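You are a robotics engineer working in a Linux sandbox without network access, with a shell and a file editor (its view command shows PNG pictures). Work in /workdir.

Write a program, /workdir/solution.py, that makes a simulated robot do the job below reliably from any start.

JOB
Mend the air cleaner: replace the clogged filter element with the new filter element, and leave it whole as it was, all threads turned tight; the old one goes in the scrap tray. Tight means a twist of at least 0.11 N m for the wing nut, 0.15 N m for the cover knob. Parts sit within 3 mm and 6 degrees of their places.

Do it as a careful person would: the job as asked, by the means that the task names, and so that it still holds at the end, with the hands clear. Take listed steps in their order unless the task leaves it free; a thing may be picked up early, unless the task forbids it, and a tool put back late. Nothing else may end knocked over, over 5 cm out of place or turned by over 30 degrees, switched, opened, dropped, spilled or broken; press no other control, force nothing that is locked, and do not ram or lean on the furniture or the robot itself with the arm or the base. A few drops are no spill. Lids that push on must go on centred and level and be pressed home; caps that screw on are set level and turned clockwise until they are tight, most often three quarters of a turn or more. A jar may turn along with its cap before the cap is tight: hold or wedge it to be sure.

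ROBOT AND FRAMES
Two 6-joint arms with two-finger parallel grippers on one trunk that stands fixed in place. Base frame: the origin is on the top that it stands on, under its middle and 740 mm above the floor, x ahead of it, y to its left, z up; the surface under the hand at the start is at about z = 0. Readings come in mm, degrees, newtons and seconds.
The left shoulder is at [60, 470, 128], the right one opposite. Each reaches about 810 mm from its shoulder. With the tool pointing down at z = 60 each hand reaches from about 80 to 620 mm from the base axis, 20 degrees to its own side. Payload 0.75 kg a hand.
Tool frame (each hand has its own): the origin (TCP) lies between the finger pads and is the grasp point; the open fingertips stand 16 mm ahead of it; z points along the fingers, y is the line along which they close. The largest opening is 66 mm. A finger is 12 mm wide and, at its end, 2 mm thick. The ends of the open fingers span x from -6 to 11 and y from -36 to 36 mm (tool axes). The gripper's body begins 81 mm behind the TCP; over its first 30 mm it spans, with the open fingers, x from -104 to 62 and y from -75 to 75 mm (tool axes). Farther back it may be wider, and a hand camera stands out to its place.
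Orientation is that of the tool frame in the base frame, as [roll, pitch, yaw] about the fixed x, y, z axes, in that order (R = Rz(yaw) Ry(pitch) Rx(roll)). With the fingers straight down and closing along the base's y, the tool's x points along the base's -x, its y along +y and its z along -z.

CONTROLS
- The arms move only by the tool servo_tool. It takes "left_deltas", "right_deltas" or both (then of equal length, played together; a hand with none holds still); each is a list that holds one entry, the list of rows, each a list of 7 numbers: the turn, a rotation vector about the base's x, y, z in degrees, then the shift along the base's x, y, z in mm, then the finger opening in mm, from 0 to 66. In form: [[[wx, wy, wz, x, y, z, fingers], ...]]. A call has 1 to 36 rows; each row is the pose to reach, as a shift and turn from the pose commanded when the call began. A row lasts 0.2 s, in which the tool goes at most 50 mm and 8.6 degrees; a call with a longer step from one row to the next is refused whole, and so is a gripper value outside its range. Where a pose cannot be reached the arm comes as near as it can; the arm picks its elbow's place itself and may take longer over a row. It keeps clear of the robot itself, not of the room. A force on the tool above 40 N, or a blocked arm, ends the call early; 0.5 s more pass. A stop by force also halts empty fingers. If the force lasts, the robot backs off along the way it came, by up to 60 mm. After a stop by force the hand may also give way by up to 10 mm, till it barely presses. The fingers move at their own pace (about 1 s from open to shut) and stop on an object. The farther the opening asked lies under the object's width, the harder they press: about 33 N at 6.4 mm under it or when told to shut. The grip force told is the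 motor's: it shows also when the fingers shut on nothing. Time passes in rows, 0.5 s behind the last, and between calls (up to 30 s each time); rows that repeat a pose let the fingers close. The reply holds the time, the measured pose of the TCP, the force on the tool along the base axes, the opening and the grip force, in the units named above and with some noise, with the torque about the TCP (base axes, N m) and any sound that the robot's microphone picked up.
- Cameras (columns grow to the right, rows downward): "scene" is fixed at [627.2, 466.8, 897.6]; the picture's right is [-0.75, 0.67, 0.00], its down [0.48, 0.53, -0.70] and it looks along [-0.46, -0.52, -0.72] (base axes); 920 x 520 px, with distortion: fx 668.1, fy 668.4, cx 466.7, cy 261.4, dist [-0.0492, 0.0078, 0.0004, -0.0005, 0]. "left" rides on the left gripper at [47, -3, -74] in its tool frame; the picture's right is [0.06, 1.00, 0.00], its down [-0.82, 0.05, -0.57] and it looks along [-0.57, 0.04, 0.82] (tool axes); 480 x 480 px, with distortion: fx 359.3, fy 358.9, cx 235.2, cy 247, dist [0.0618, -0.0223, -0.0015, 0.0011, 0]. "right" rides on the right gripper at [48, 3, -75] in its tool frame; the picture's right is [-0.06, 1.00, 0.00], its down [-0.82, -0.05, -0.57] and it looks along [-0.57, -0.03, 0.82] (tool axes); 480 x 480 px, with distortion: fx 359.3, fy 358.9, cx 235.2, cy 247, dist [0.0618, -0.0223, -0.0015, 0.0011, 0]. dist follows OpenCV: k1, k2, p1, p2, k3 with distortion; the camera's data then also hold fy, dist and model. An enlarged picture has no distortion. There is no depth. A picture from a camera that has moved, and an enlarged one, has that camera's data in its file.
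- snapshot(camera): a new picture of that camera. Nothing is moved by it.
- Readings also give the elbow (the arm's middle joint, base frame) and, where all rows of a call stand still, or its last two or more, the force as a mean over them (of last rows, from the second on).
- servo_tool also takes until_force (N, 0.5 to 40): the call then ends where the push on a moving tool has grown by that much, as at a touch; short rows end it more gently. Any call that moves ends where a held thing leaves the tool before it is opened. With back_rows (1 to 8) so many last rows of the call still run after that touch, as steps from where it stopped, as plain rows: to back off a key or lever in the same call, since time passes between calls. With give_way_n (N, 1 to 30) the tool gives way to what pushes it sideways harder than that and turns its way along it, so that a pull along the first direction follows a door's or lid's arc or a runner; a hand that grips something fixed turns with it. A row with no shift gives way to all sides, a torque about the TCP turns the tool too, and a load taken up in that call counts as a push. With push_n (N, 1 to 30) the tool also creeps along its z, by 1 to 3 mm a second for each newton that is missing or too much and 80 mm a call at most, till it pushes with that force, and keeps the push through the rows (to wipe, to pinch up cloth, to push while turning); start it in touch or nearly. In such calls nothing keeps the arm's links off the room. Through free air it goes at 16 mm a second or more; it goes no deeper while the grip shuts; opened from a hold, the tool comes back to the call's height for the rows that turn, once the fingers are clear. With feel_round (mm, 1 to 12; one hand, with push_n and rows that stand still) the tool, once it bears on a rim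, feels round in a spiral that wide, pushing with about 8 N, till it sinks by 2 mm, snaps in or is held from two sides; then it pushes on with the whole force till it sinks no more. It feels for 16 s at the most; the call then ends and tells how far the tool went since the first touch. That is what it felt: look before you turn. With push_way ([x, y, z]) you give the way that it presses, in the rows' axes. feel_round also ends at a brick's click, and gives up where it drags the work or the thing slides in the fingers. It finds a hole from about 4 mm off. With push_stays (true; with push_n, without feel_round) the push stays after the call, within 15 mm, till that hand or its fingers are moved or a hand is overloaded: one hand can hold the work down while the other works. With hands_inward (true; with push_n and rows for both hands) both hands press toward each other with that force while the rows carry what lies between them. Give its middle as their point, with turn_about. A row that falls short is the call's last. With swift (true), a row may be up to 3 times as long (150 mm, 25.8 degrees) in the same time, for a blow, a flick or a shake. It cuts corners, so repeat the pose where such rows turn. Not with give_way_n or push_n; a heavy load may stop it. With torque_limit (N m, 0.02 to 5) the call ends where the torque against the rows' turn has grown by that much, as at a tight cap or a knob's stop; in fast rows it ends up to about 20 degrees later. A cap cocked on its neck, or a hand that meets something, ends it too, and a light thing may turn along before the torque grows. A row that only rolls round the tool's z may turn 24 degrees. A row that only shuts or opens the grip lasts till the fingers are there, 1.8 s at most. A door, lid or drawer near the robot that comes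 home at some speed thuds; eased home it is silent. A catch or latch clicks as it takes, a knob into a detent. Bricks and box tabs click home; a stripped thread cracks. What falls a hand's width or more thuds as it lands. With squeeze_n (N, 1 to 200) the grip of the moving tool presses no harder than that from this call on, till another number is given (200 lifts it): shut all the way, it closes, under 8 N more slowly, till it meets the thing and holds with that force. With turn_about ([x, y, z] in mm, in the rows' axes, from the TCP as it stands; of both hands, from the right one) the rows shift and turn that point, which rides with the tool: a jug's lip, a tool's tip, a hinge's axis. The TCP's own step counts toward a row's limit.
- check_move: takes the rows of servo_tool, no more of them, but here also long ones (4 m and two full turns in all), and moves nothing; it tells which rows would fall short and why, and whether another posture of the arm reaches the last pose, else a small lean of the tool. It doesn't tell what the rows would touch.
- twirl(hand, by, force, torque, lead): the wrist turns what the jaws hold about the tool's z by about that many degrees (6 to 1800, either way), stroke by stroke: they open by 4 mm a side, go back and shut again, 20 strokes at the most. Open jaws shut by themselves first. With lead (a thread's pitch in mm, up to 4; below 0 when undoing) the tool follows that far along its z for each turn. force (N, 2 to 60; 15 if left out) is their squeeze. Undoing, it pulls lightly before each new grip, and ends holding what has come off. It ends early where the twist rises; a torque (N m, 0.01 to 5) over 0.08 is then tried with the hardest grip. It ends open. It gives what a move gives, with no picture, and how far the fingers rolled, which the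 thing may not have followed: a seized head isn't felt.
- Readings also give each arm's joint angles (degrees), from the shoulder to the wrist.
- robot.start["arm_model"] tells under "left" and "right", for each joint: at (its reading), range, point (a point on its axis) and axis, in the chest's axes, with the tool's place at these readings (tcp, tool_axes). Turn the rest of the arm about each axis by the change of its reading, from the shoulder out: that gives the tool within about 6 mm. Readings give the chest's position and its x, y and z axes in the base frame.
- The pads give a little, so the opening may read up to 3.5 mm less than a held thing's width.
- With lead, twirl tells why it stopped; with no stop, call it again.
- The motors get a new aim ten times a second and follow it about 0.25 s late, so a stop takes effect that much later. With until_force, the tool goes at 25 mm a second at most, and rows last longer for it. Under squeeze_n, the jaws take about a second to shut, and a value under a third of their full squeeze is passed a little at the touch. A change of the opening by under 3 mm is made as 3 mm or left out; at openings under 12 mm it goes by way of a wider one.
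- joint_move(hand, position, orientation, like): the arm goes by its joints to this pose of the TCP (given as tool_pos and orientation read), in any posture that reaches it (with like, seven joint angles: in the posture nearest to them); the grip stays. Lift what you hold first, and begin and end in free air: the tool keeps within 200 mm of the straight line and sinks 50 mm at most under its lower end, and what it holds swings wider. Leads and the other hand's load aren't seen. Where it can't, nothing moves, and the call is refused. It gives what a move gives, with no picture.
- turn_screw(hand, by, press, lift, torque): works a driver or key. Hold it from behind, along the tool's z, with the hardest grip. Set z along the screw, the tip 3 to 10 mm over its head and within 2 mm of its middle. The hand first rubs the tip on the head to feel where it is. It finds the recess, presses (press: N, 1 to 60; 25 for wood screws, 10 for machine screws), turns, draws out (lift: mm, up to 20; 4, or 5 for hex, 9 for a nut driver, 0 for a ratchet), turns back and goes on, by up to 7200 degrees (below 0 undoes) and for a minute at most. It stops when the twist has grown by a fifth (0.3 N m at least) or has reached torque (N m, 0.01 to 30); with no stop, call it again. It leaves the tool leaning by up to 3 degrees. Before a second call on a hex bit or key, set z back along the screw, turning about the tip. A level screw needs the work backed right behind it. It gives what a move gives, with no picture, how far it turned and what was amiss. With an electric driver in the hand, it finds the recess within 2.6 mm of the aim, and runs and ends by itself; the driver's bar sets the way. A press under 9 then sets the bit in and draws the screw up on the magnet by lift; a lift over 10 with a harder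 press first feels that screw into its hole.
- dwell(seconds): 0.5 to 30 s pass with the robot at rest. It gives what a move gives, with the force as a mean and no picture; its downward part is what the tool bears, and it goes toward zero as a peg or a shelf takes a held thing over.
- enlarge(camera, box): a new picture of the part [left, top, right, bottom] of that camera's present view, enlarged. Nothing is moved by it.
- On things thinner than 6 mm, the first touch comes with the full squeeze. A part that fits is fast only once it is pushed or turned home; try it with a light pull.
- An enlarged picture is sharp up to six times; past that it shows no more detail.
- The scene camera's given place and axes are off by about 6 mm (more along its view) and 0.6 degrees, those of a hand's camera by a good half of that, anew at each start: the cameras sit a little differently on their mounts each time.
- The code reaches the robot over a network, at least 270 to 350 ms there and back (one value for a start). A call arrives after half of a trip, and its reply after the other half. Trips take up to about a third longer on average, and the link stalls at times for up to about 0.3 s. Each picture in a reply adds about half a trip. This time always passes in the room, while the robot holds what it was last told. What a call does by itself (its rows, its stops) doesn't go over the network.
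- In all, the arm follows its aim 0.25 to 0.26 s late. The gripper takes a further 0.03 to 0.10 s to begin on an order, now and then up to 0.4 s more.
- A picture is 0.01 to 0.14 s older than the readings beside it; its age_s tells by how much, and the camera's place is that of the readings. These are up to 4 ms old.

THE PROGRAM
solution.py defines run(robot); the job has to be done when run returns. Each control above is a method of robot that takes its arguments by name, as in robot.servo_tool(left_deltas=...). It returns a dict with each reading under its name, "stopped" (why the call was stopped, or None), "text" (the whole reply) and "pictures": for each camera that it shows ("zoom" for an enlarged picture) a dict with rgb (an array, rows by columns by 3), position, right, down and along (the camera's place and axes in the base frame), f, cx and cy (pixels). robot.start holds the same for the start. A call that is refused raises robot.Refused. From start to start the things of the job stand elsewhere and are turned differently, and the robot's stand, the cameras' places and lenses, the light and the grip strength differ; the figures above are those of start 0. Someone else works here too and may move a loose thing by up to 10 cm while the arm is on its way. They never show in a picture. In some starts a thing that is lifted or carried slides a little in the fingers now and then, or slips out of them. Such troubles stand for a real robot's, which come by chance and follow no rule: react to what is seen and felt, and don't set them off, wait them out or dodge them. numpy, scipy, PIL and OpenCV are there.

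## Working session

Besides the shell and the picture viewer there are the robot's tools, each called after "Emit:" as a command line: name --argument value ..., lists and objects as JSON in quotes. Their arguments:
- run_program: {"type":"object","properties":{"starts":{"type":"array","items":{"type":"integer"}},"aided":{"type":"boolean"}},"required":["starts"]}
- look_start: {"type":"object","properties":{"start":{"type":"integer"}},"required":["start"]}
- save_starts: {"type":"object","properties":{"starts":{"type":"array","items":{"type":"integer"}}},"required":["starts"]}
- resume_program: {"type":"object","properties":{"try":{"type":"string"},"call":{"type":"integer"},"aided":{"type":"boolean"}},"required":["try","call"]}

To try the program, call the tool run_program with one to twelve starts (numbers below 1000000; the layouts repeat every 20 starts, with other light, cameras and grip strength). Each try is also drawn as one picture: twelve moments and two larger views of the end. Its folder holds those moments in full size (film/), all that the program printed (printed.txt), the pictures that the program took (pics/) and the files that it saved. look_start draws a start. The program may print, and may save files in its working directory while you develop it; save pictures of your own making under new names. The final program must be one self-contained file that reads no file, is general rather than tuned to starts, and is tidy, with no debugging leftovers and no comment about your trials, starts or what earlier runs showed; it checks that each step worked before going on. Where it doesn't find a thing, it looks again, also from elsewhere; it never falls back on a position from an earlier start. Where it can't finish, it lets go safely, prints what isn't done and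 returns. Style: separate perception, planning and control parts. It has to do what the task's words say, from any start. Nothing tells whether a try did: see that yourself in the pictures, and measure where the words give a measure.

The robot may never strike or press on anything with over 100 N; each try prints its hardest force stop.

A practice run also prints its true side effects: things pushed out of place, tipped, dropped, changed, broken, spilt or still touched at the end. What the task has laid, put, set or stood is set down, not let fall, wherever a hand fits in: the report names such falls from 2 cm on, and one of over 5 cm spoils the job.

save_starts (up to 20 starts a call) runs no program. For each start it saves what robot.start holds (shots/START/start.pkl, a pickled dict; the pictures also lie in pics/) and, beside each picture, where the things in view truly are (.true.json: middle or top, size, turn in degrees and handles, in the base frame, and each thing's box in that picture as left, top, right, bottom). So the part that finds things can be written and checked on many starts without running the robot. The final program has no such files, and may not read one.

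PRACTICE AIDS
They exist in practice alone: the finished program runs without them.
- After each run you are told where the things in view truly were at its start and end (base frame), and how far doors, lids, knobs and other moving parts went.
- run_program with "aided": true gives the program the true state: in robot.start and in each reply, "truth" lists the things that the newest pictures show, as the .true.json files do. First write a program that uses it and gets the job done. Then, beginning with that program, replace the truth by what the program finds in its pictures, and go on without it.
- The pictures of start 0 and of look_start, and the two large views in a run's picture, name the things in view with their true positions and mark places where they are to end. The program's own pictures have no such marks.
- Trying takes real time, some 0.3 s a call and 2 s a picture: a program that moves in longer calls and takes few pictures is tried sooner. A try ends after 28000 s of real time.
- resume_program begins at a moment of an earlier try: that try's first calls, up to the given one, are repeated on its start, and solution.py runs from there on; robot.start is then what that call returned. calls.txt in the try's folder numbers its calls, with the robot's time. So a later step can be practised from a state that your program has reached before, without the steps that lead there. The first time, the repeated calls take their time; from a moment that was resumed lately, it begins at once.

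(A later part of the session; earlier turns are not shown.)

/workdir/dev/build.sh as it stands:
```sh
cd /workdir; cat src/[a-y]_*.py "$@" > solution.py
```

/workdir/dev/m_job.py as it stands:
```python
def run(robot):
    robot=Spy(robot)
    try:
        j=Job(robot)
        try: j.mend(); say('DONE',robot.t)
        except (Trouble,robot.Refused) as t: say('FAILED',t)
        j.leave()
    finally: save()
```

View /tmp/s1104.png

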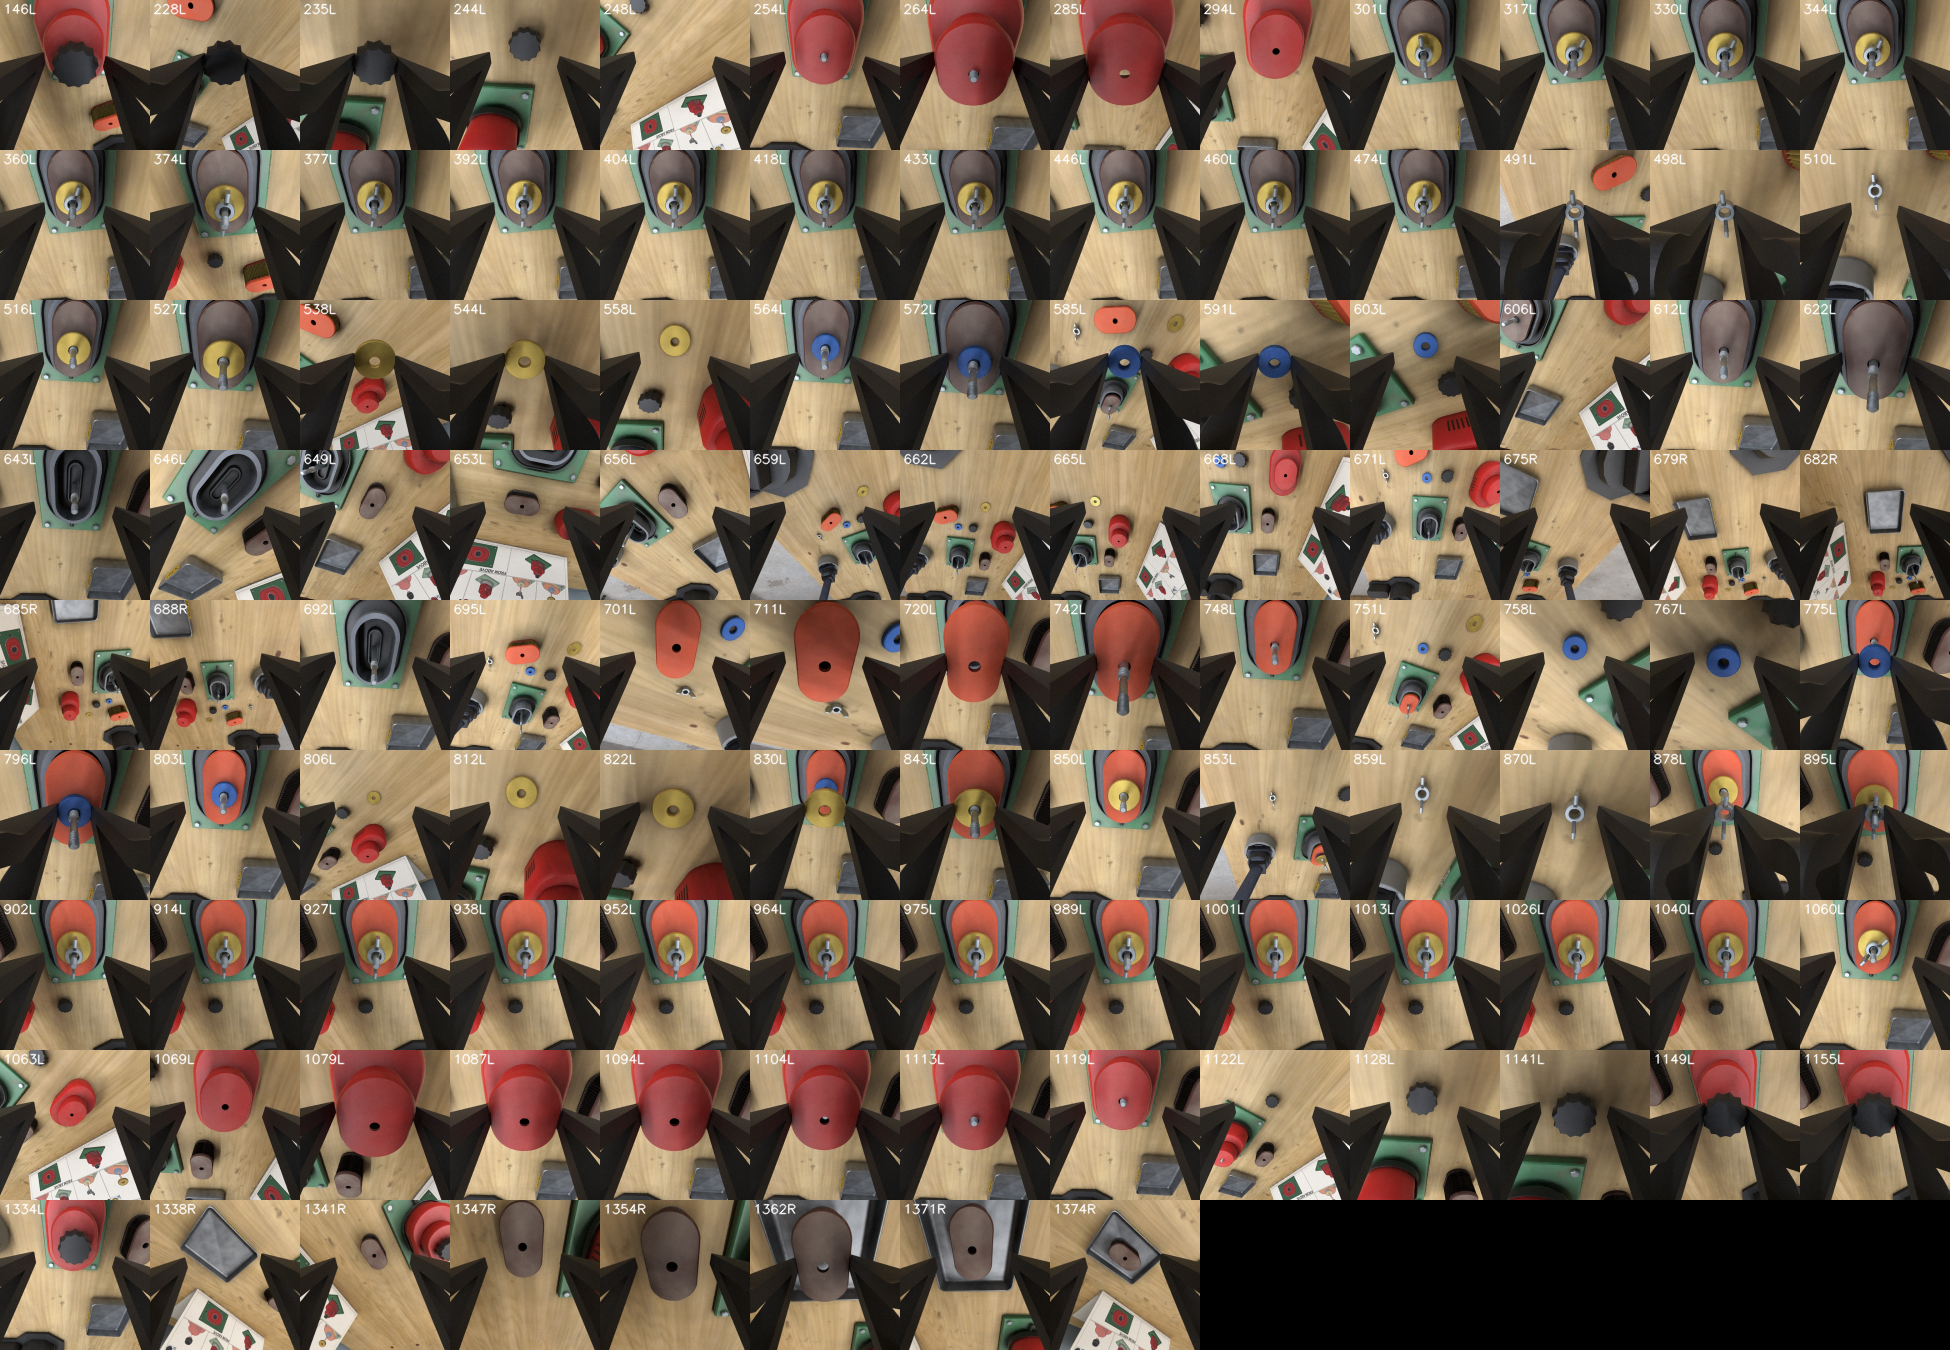

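View /tmp/s1107.png

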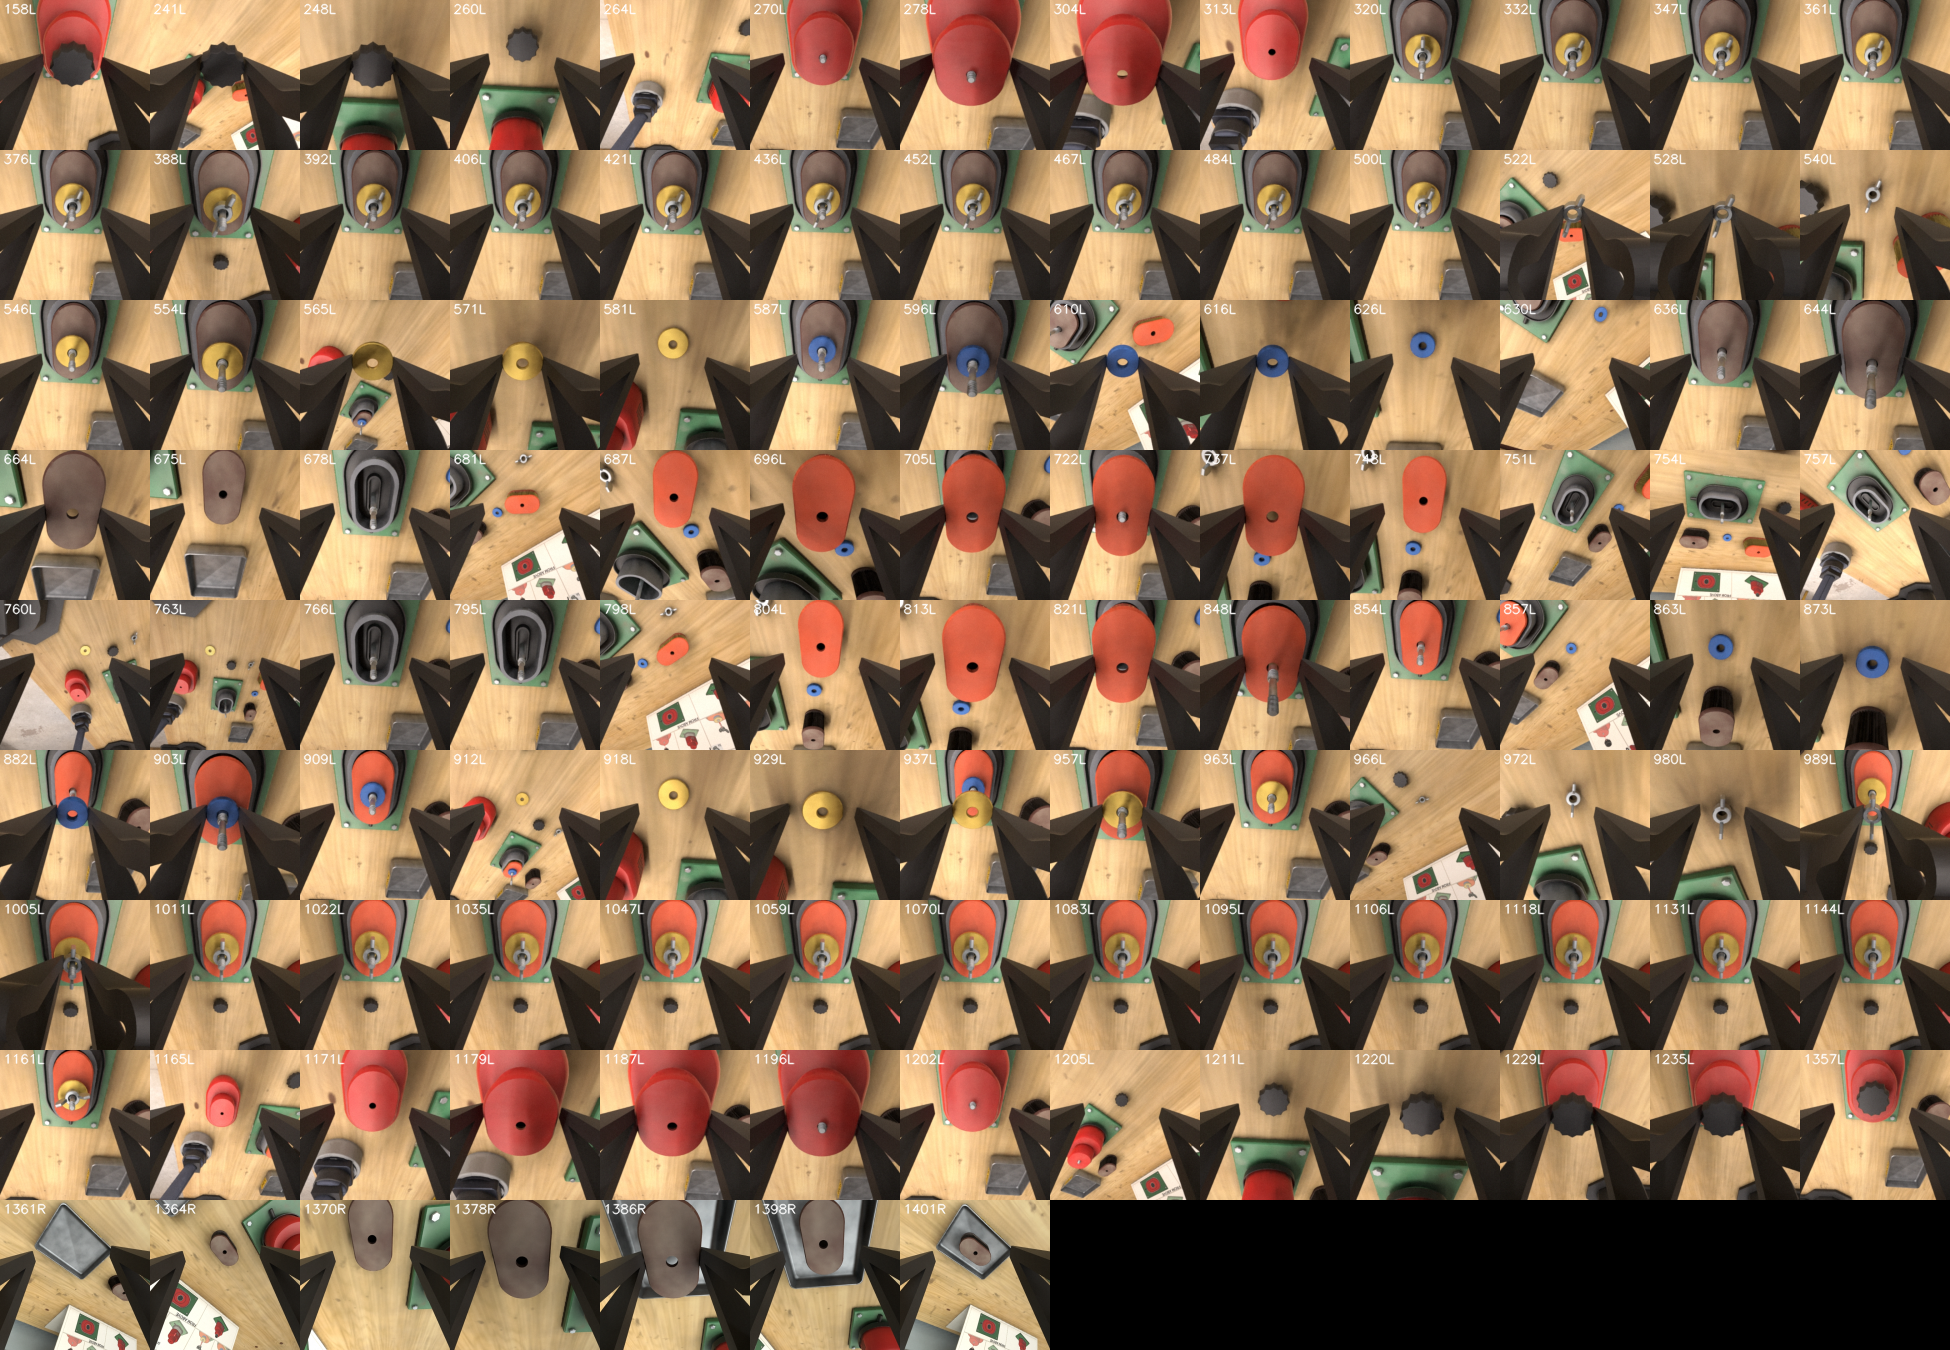

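View /tmp/s1103.png

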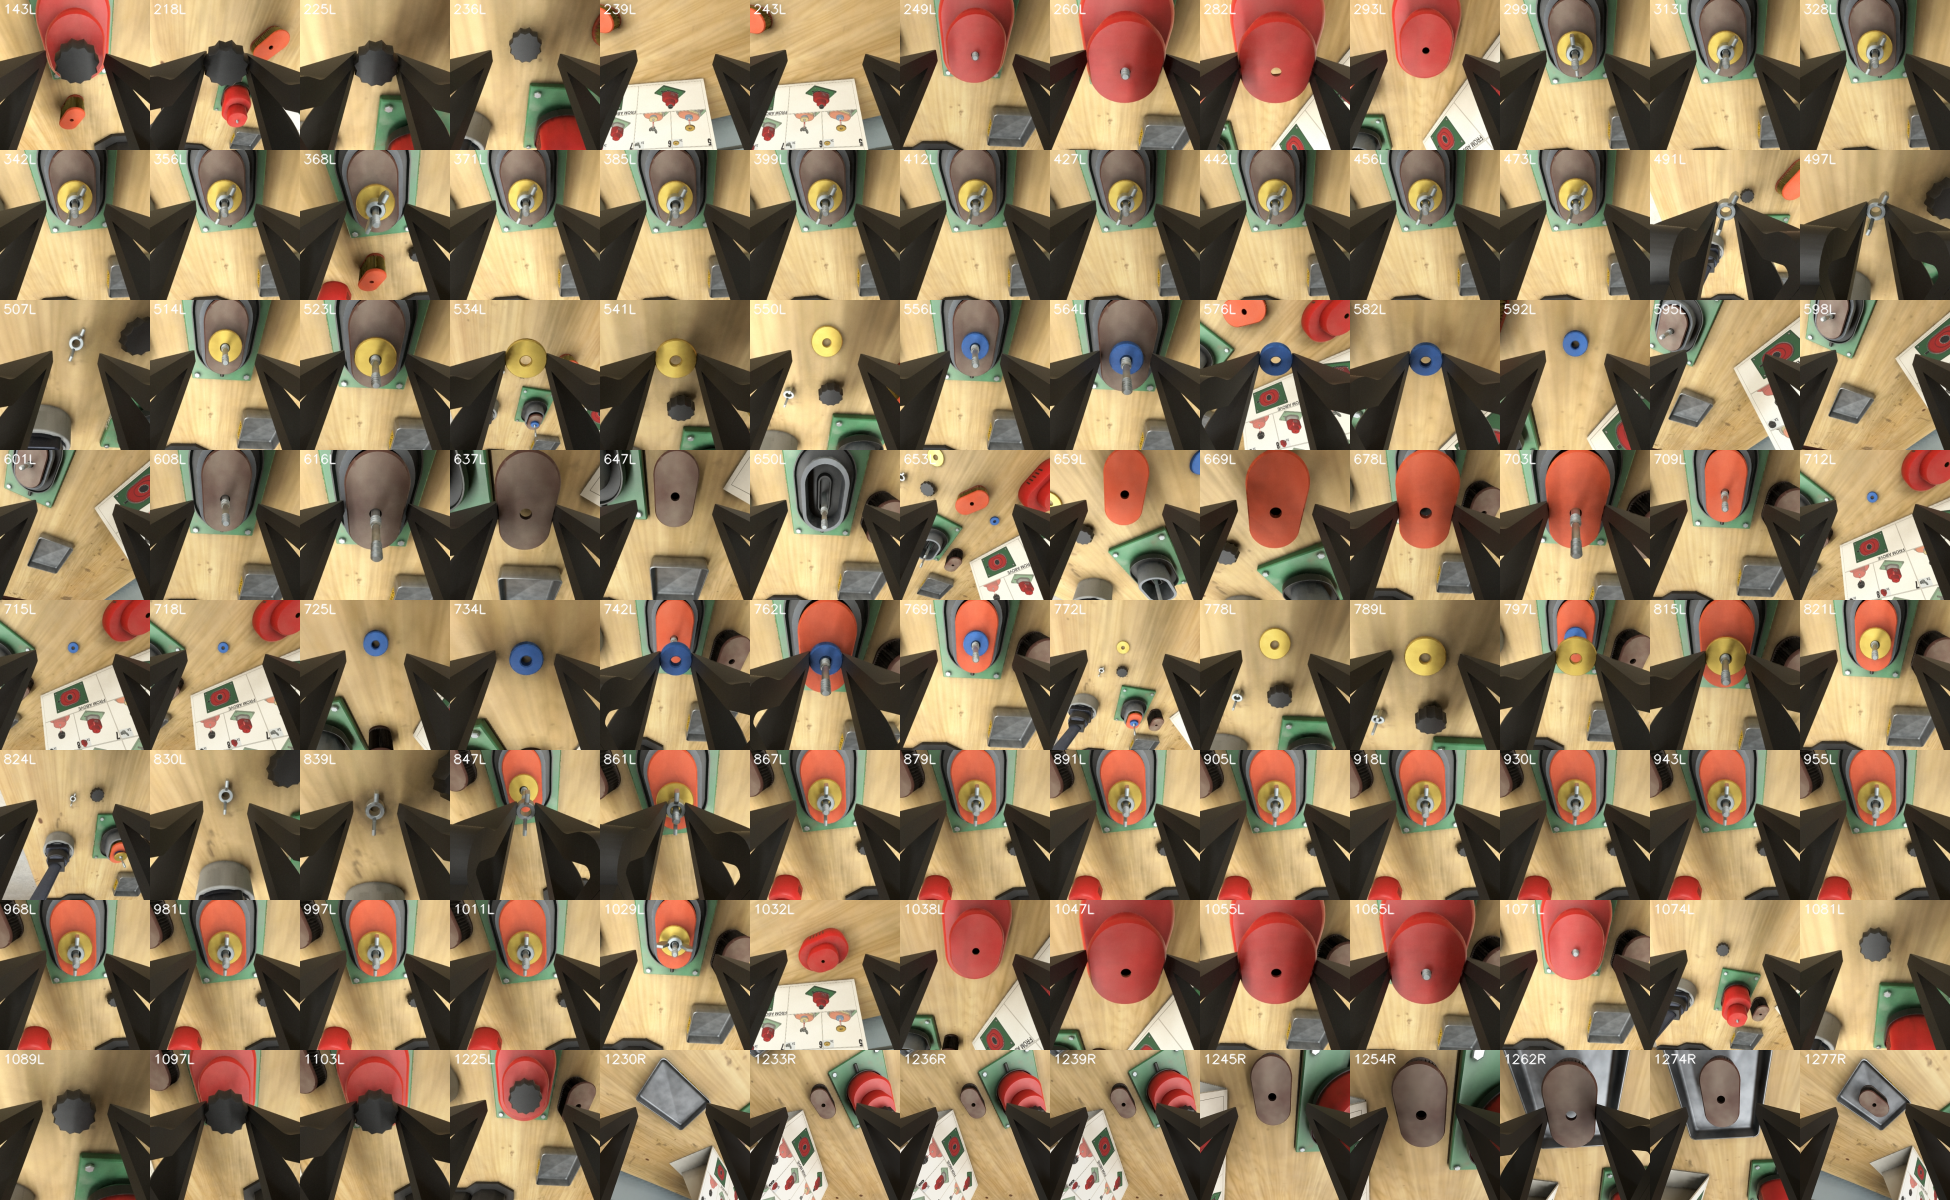

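View /tmp/s1102.png

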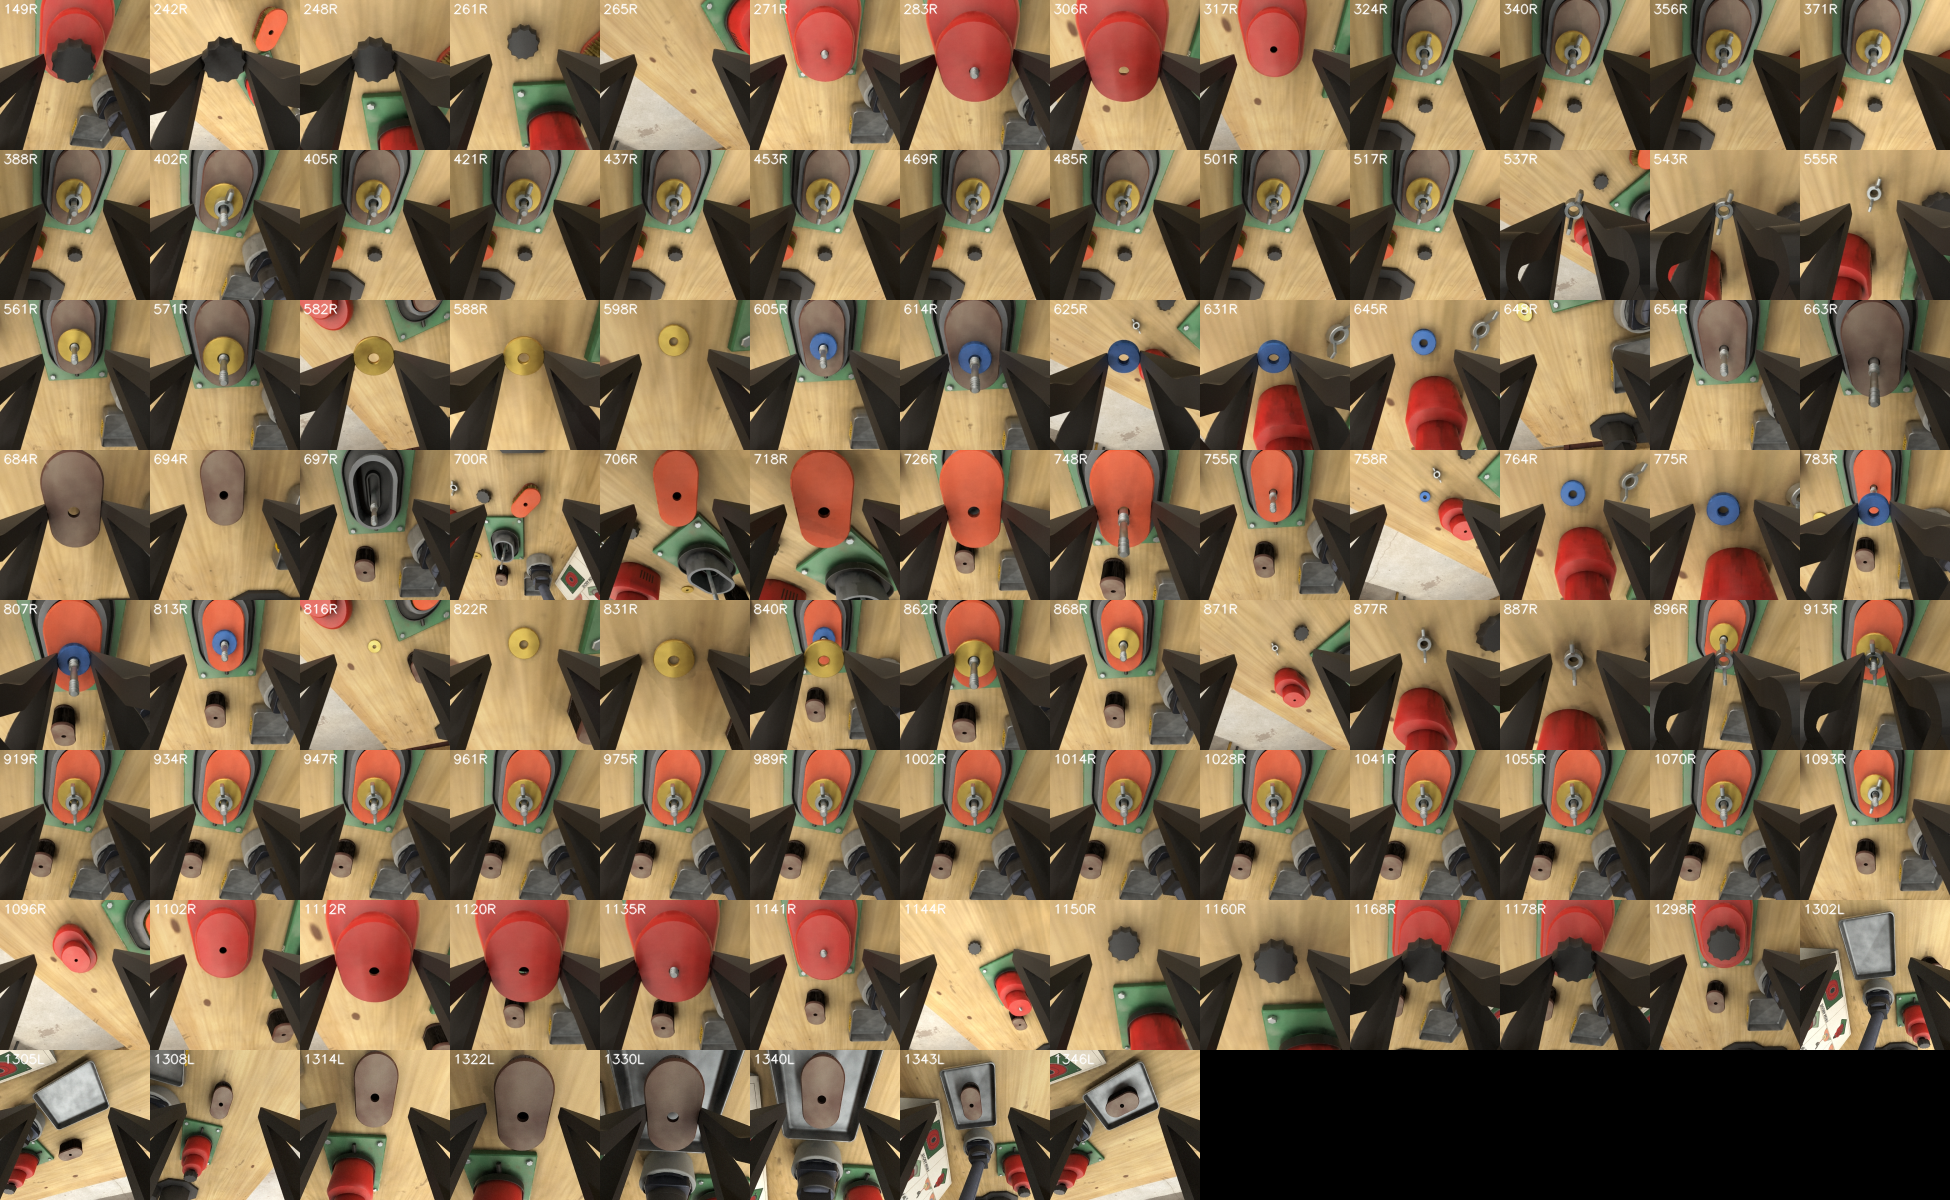

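View /tmp/s1111.png

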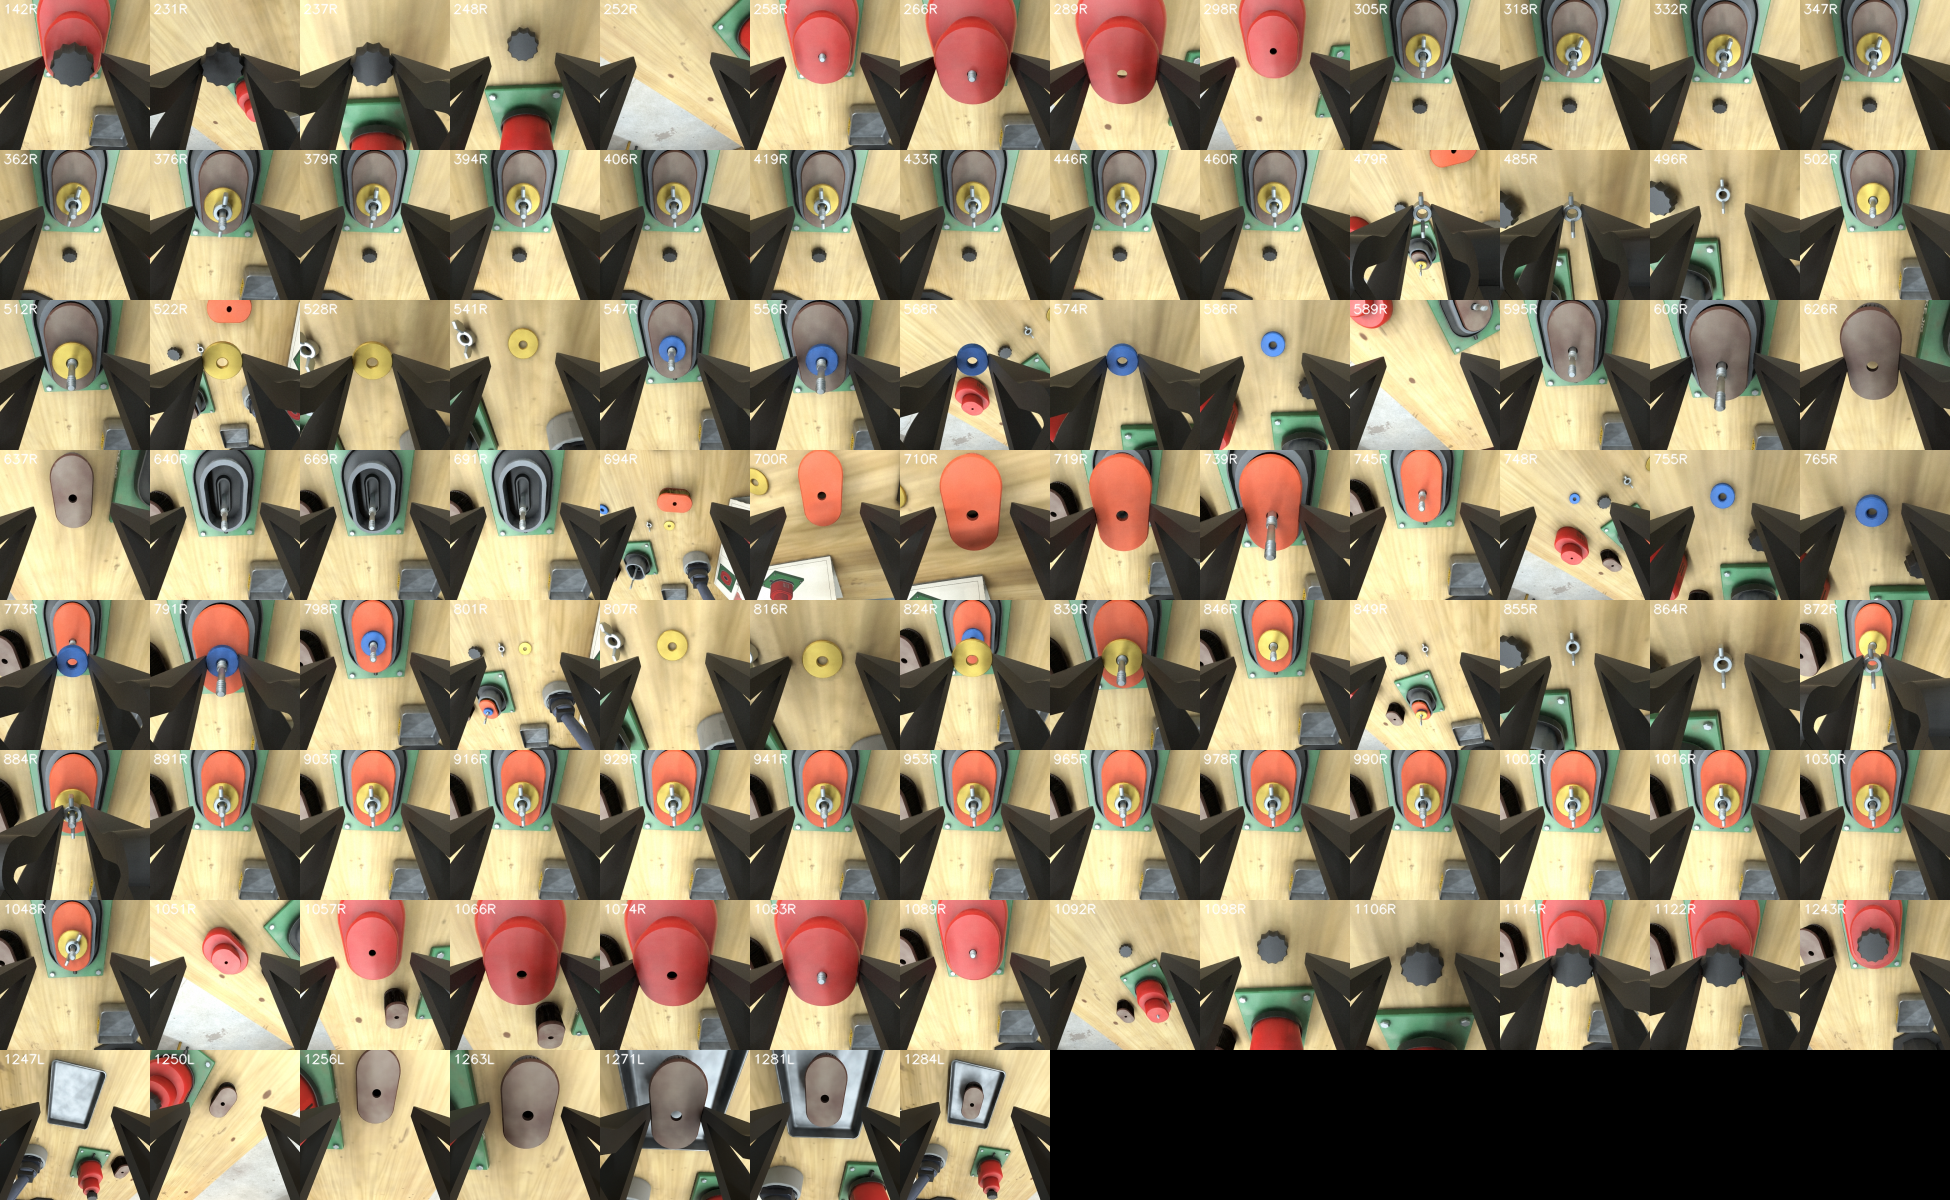

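View /tmp/s1114.png

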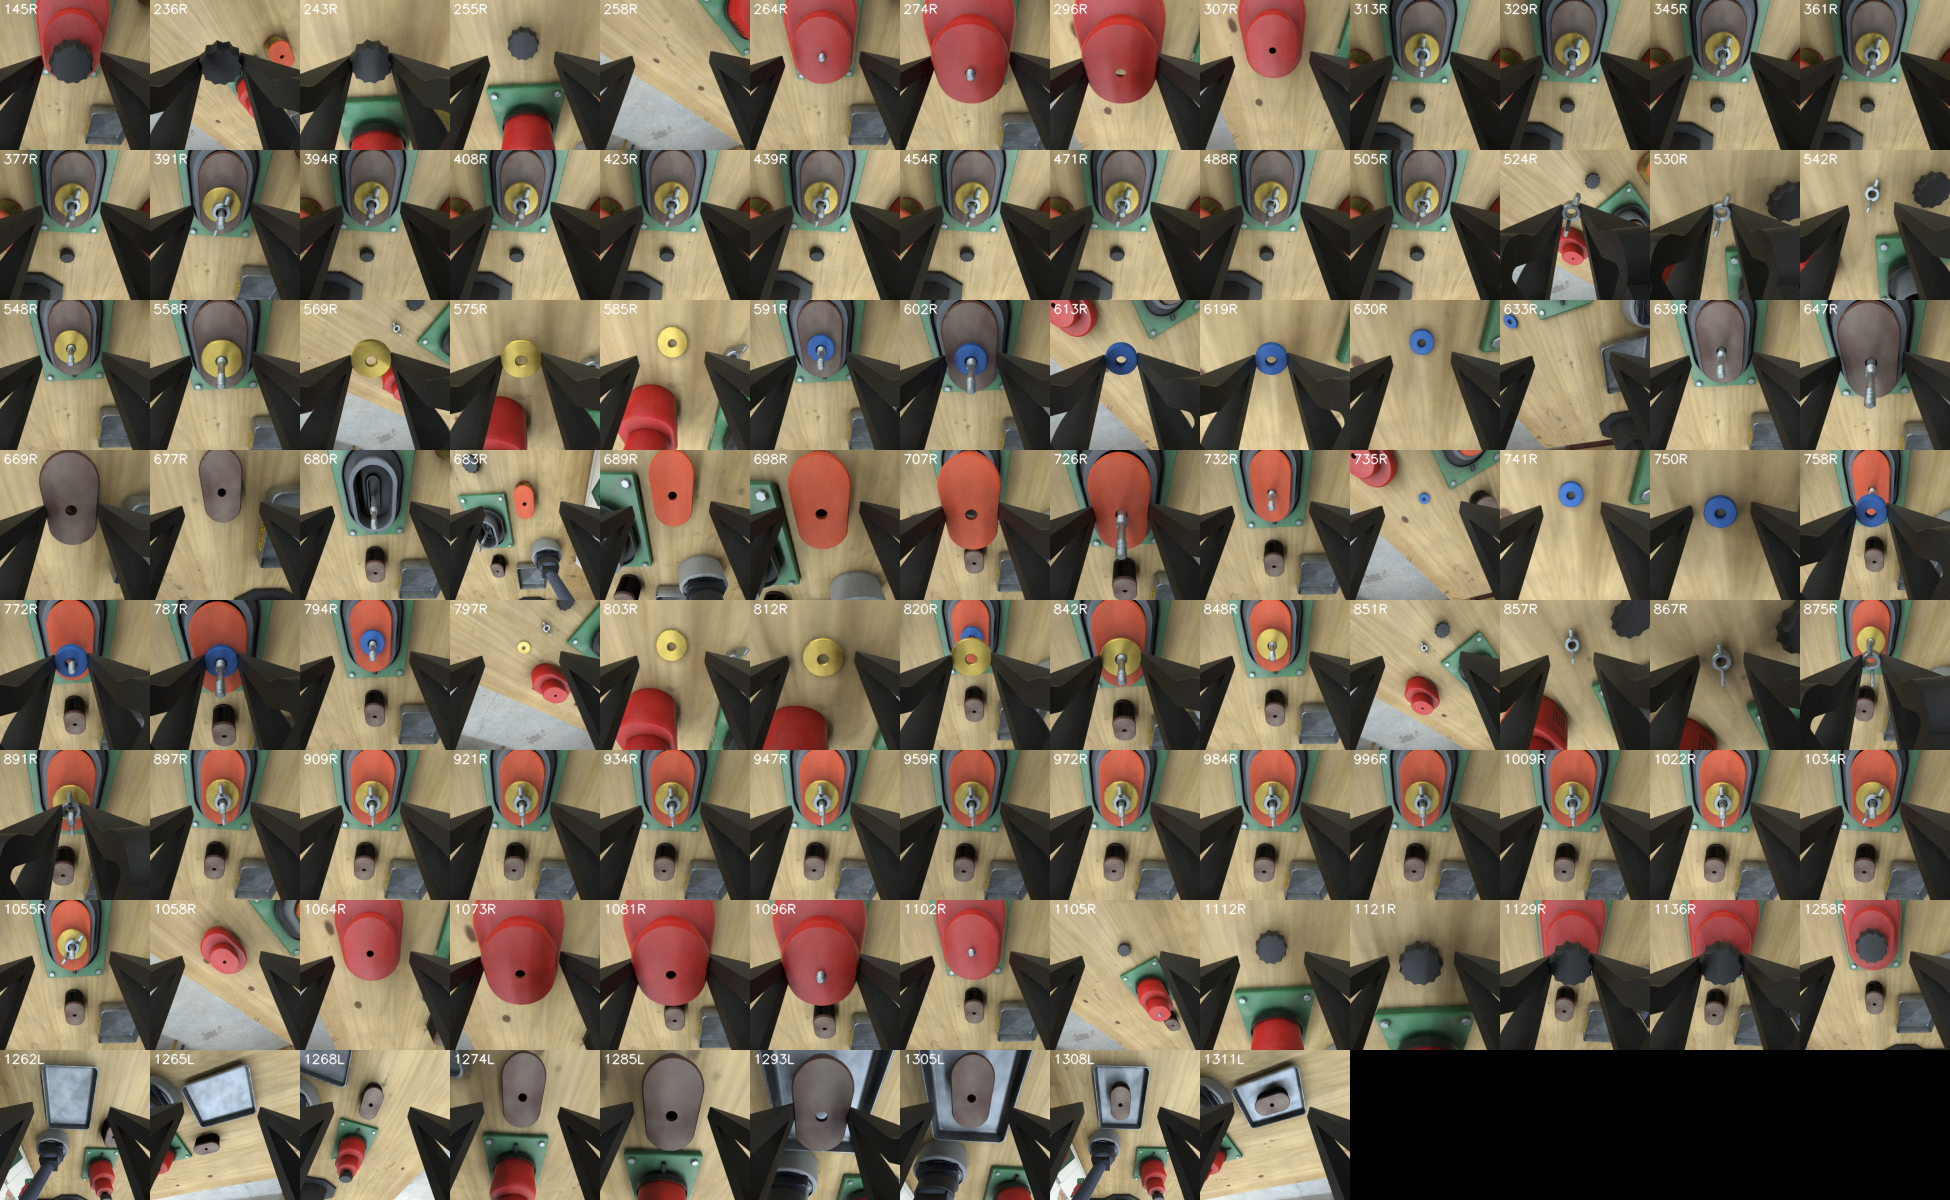

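View /tmp/s1117.png

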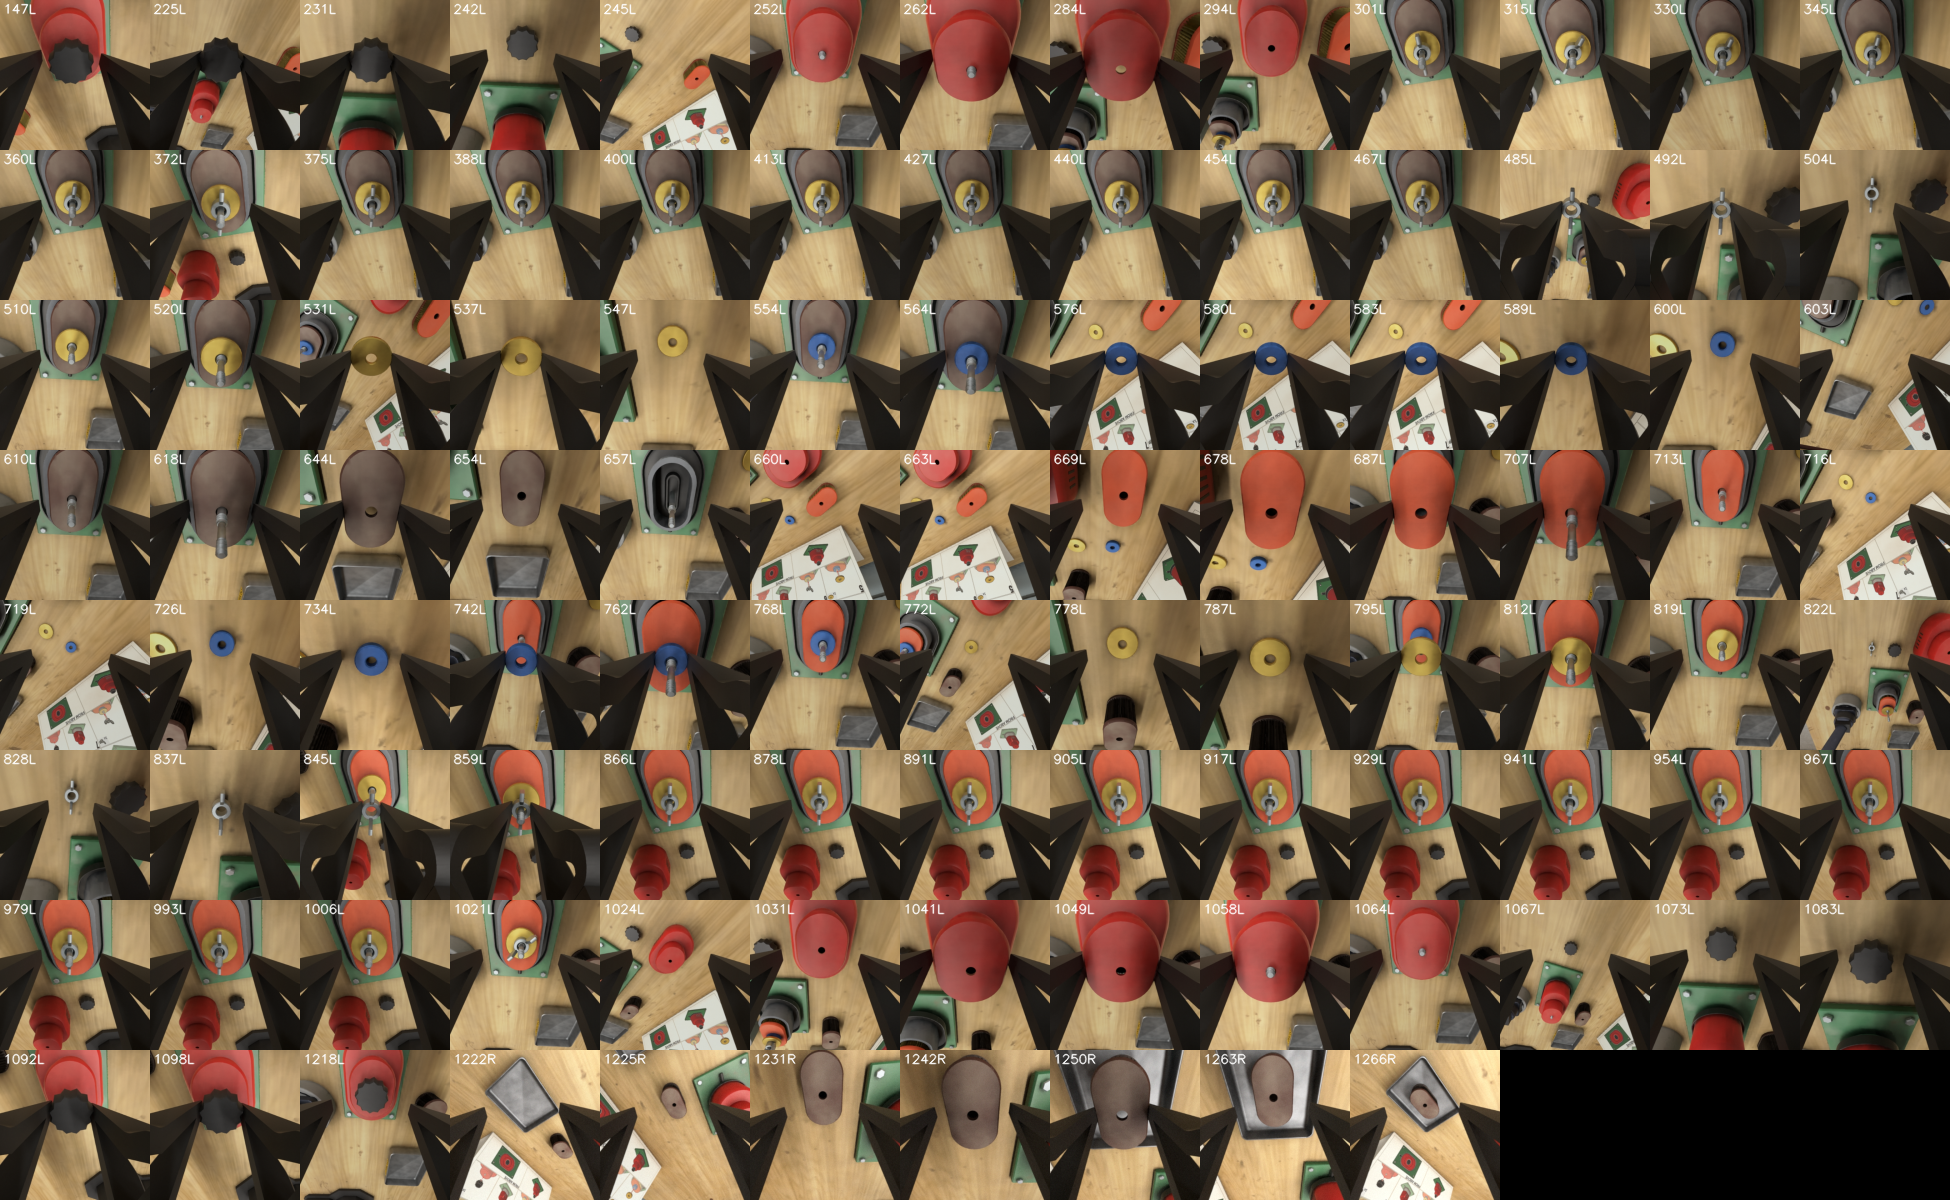

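```bash
cd /workdir; cmp solution.py old/final_057.py && sh dev/build.sh dev/hook.py dev/m_job.py && python -c "import ast;ast.parse(open('solution.py').read())"
```

```text
(no output)
```

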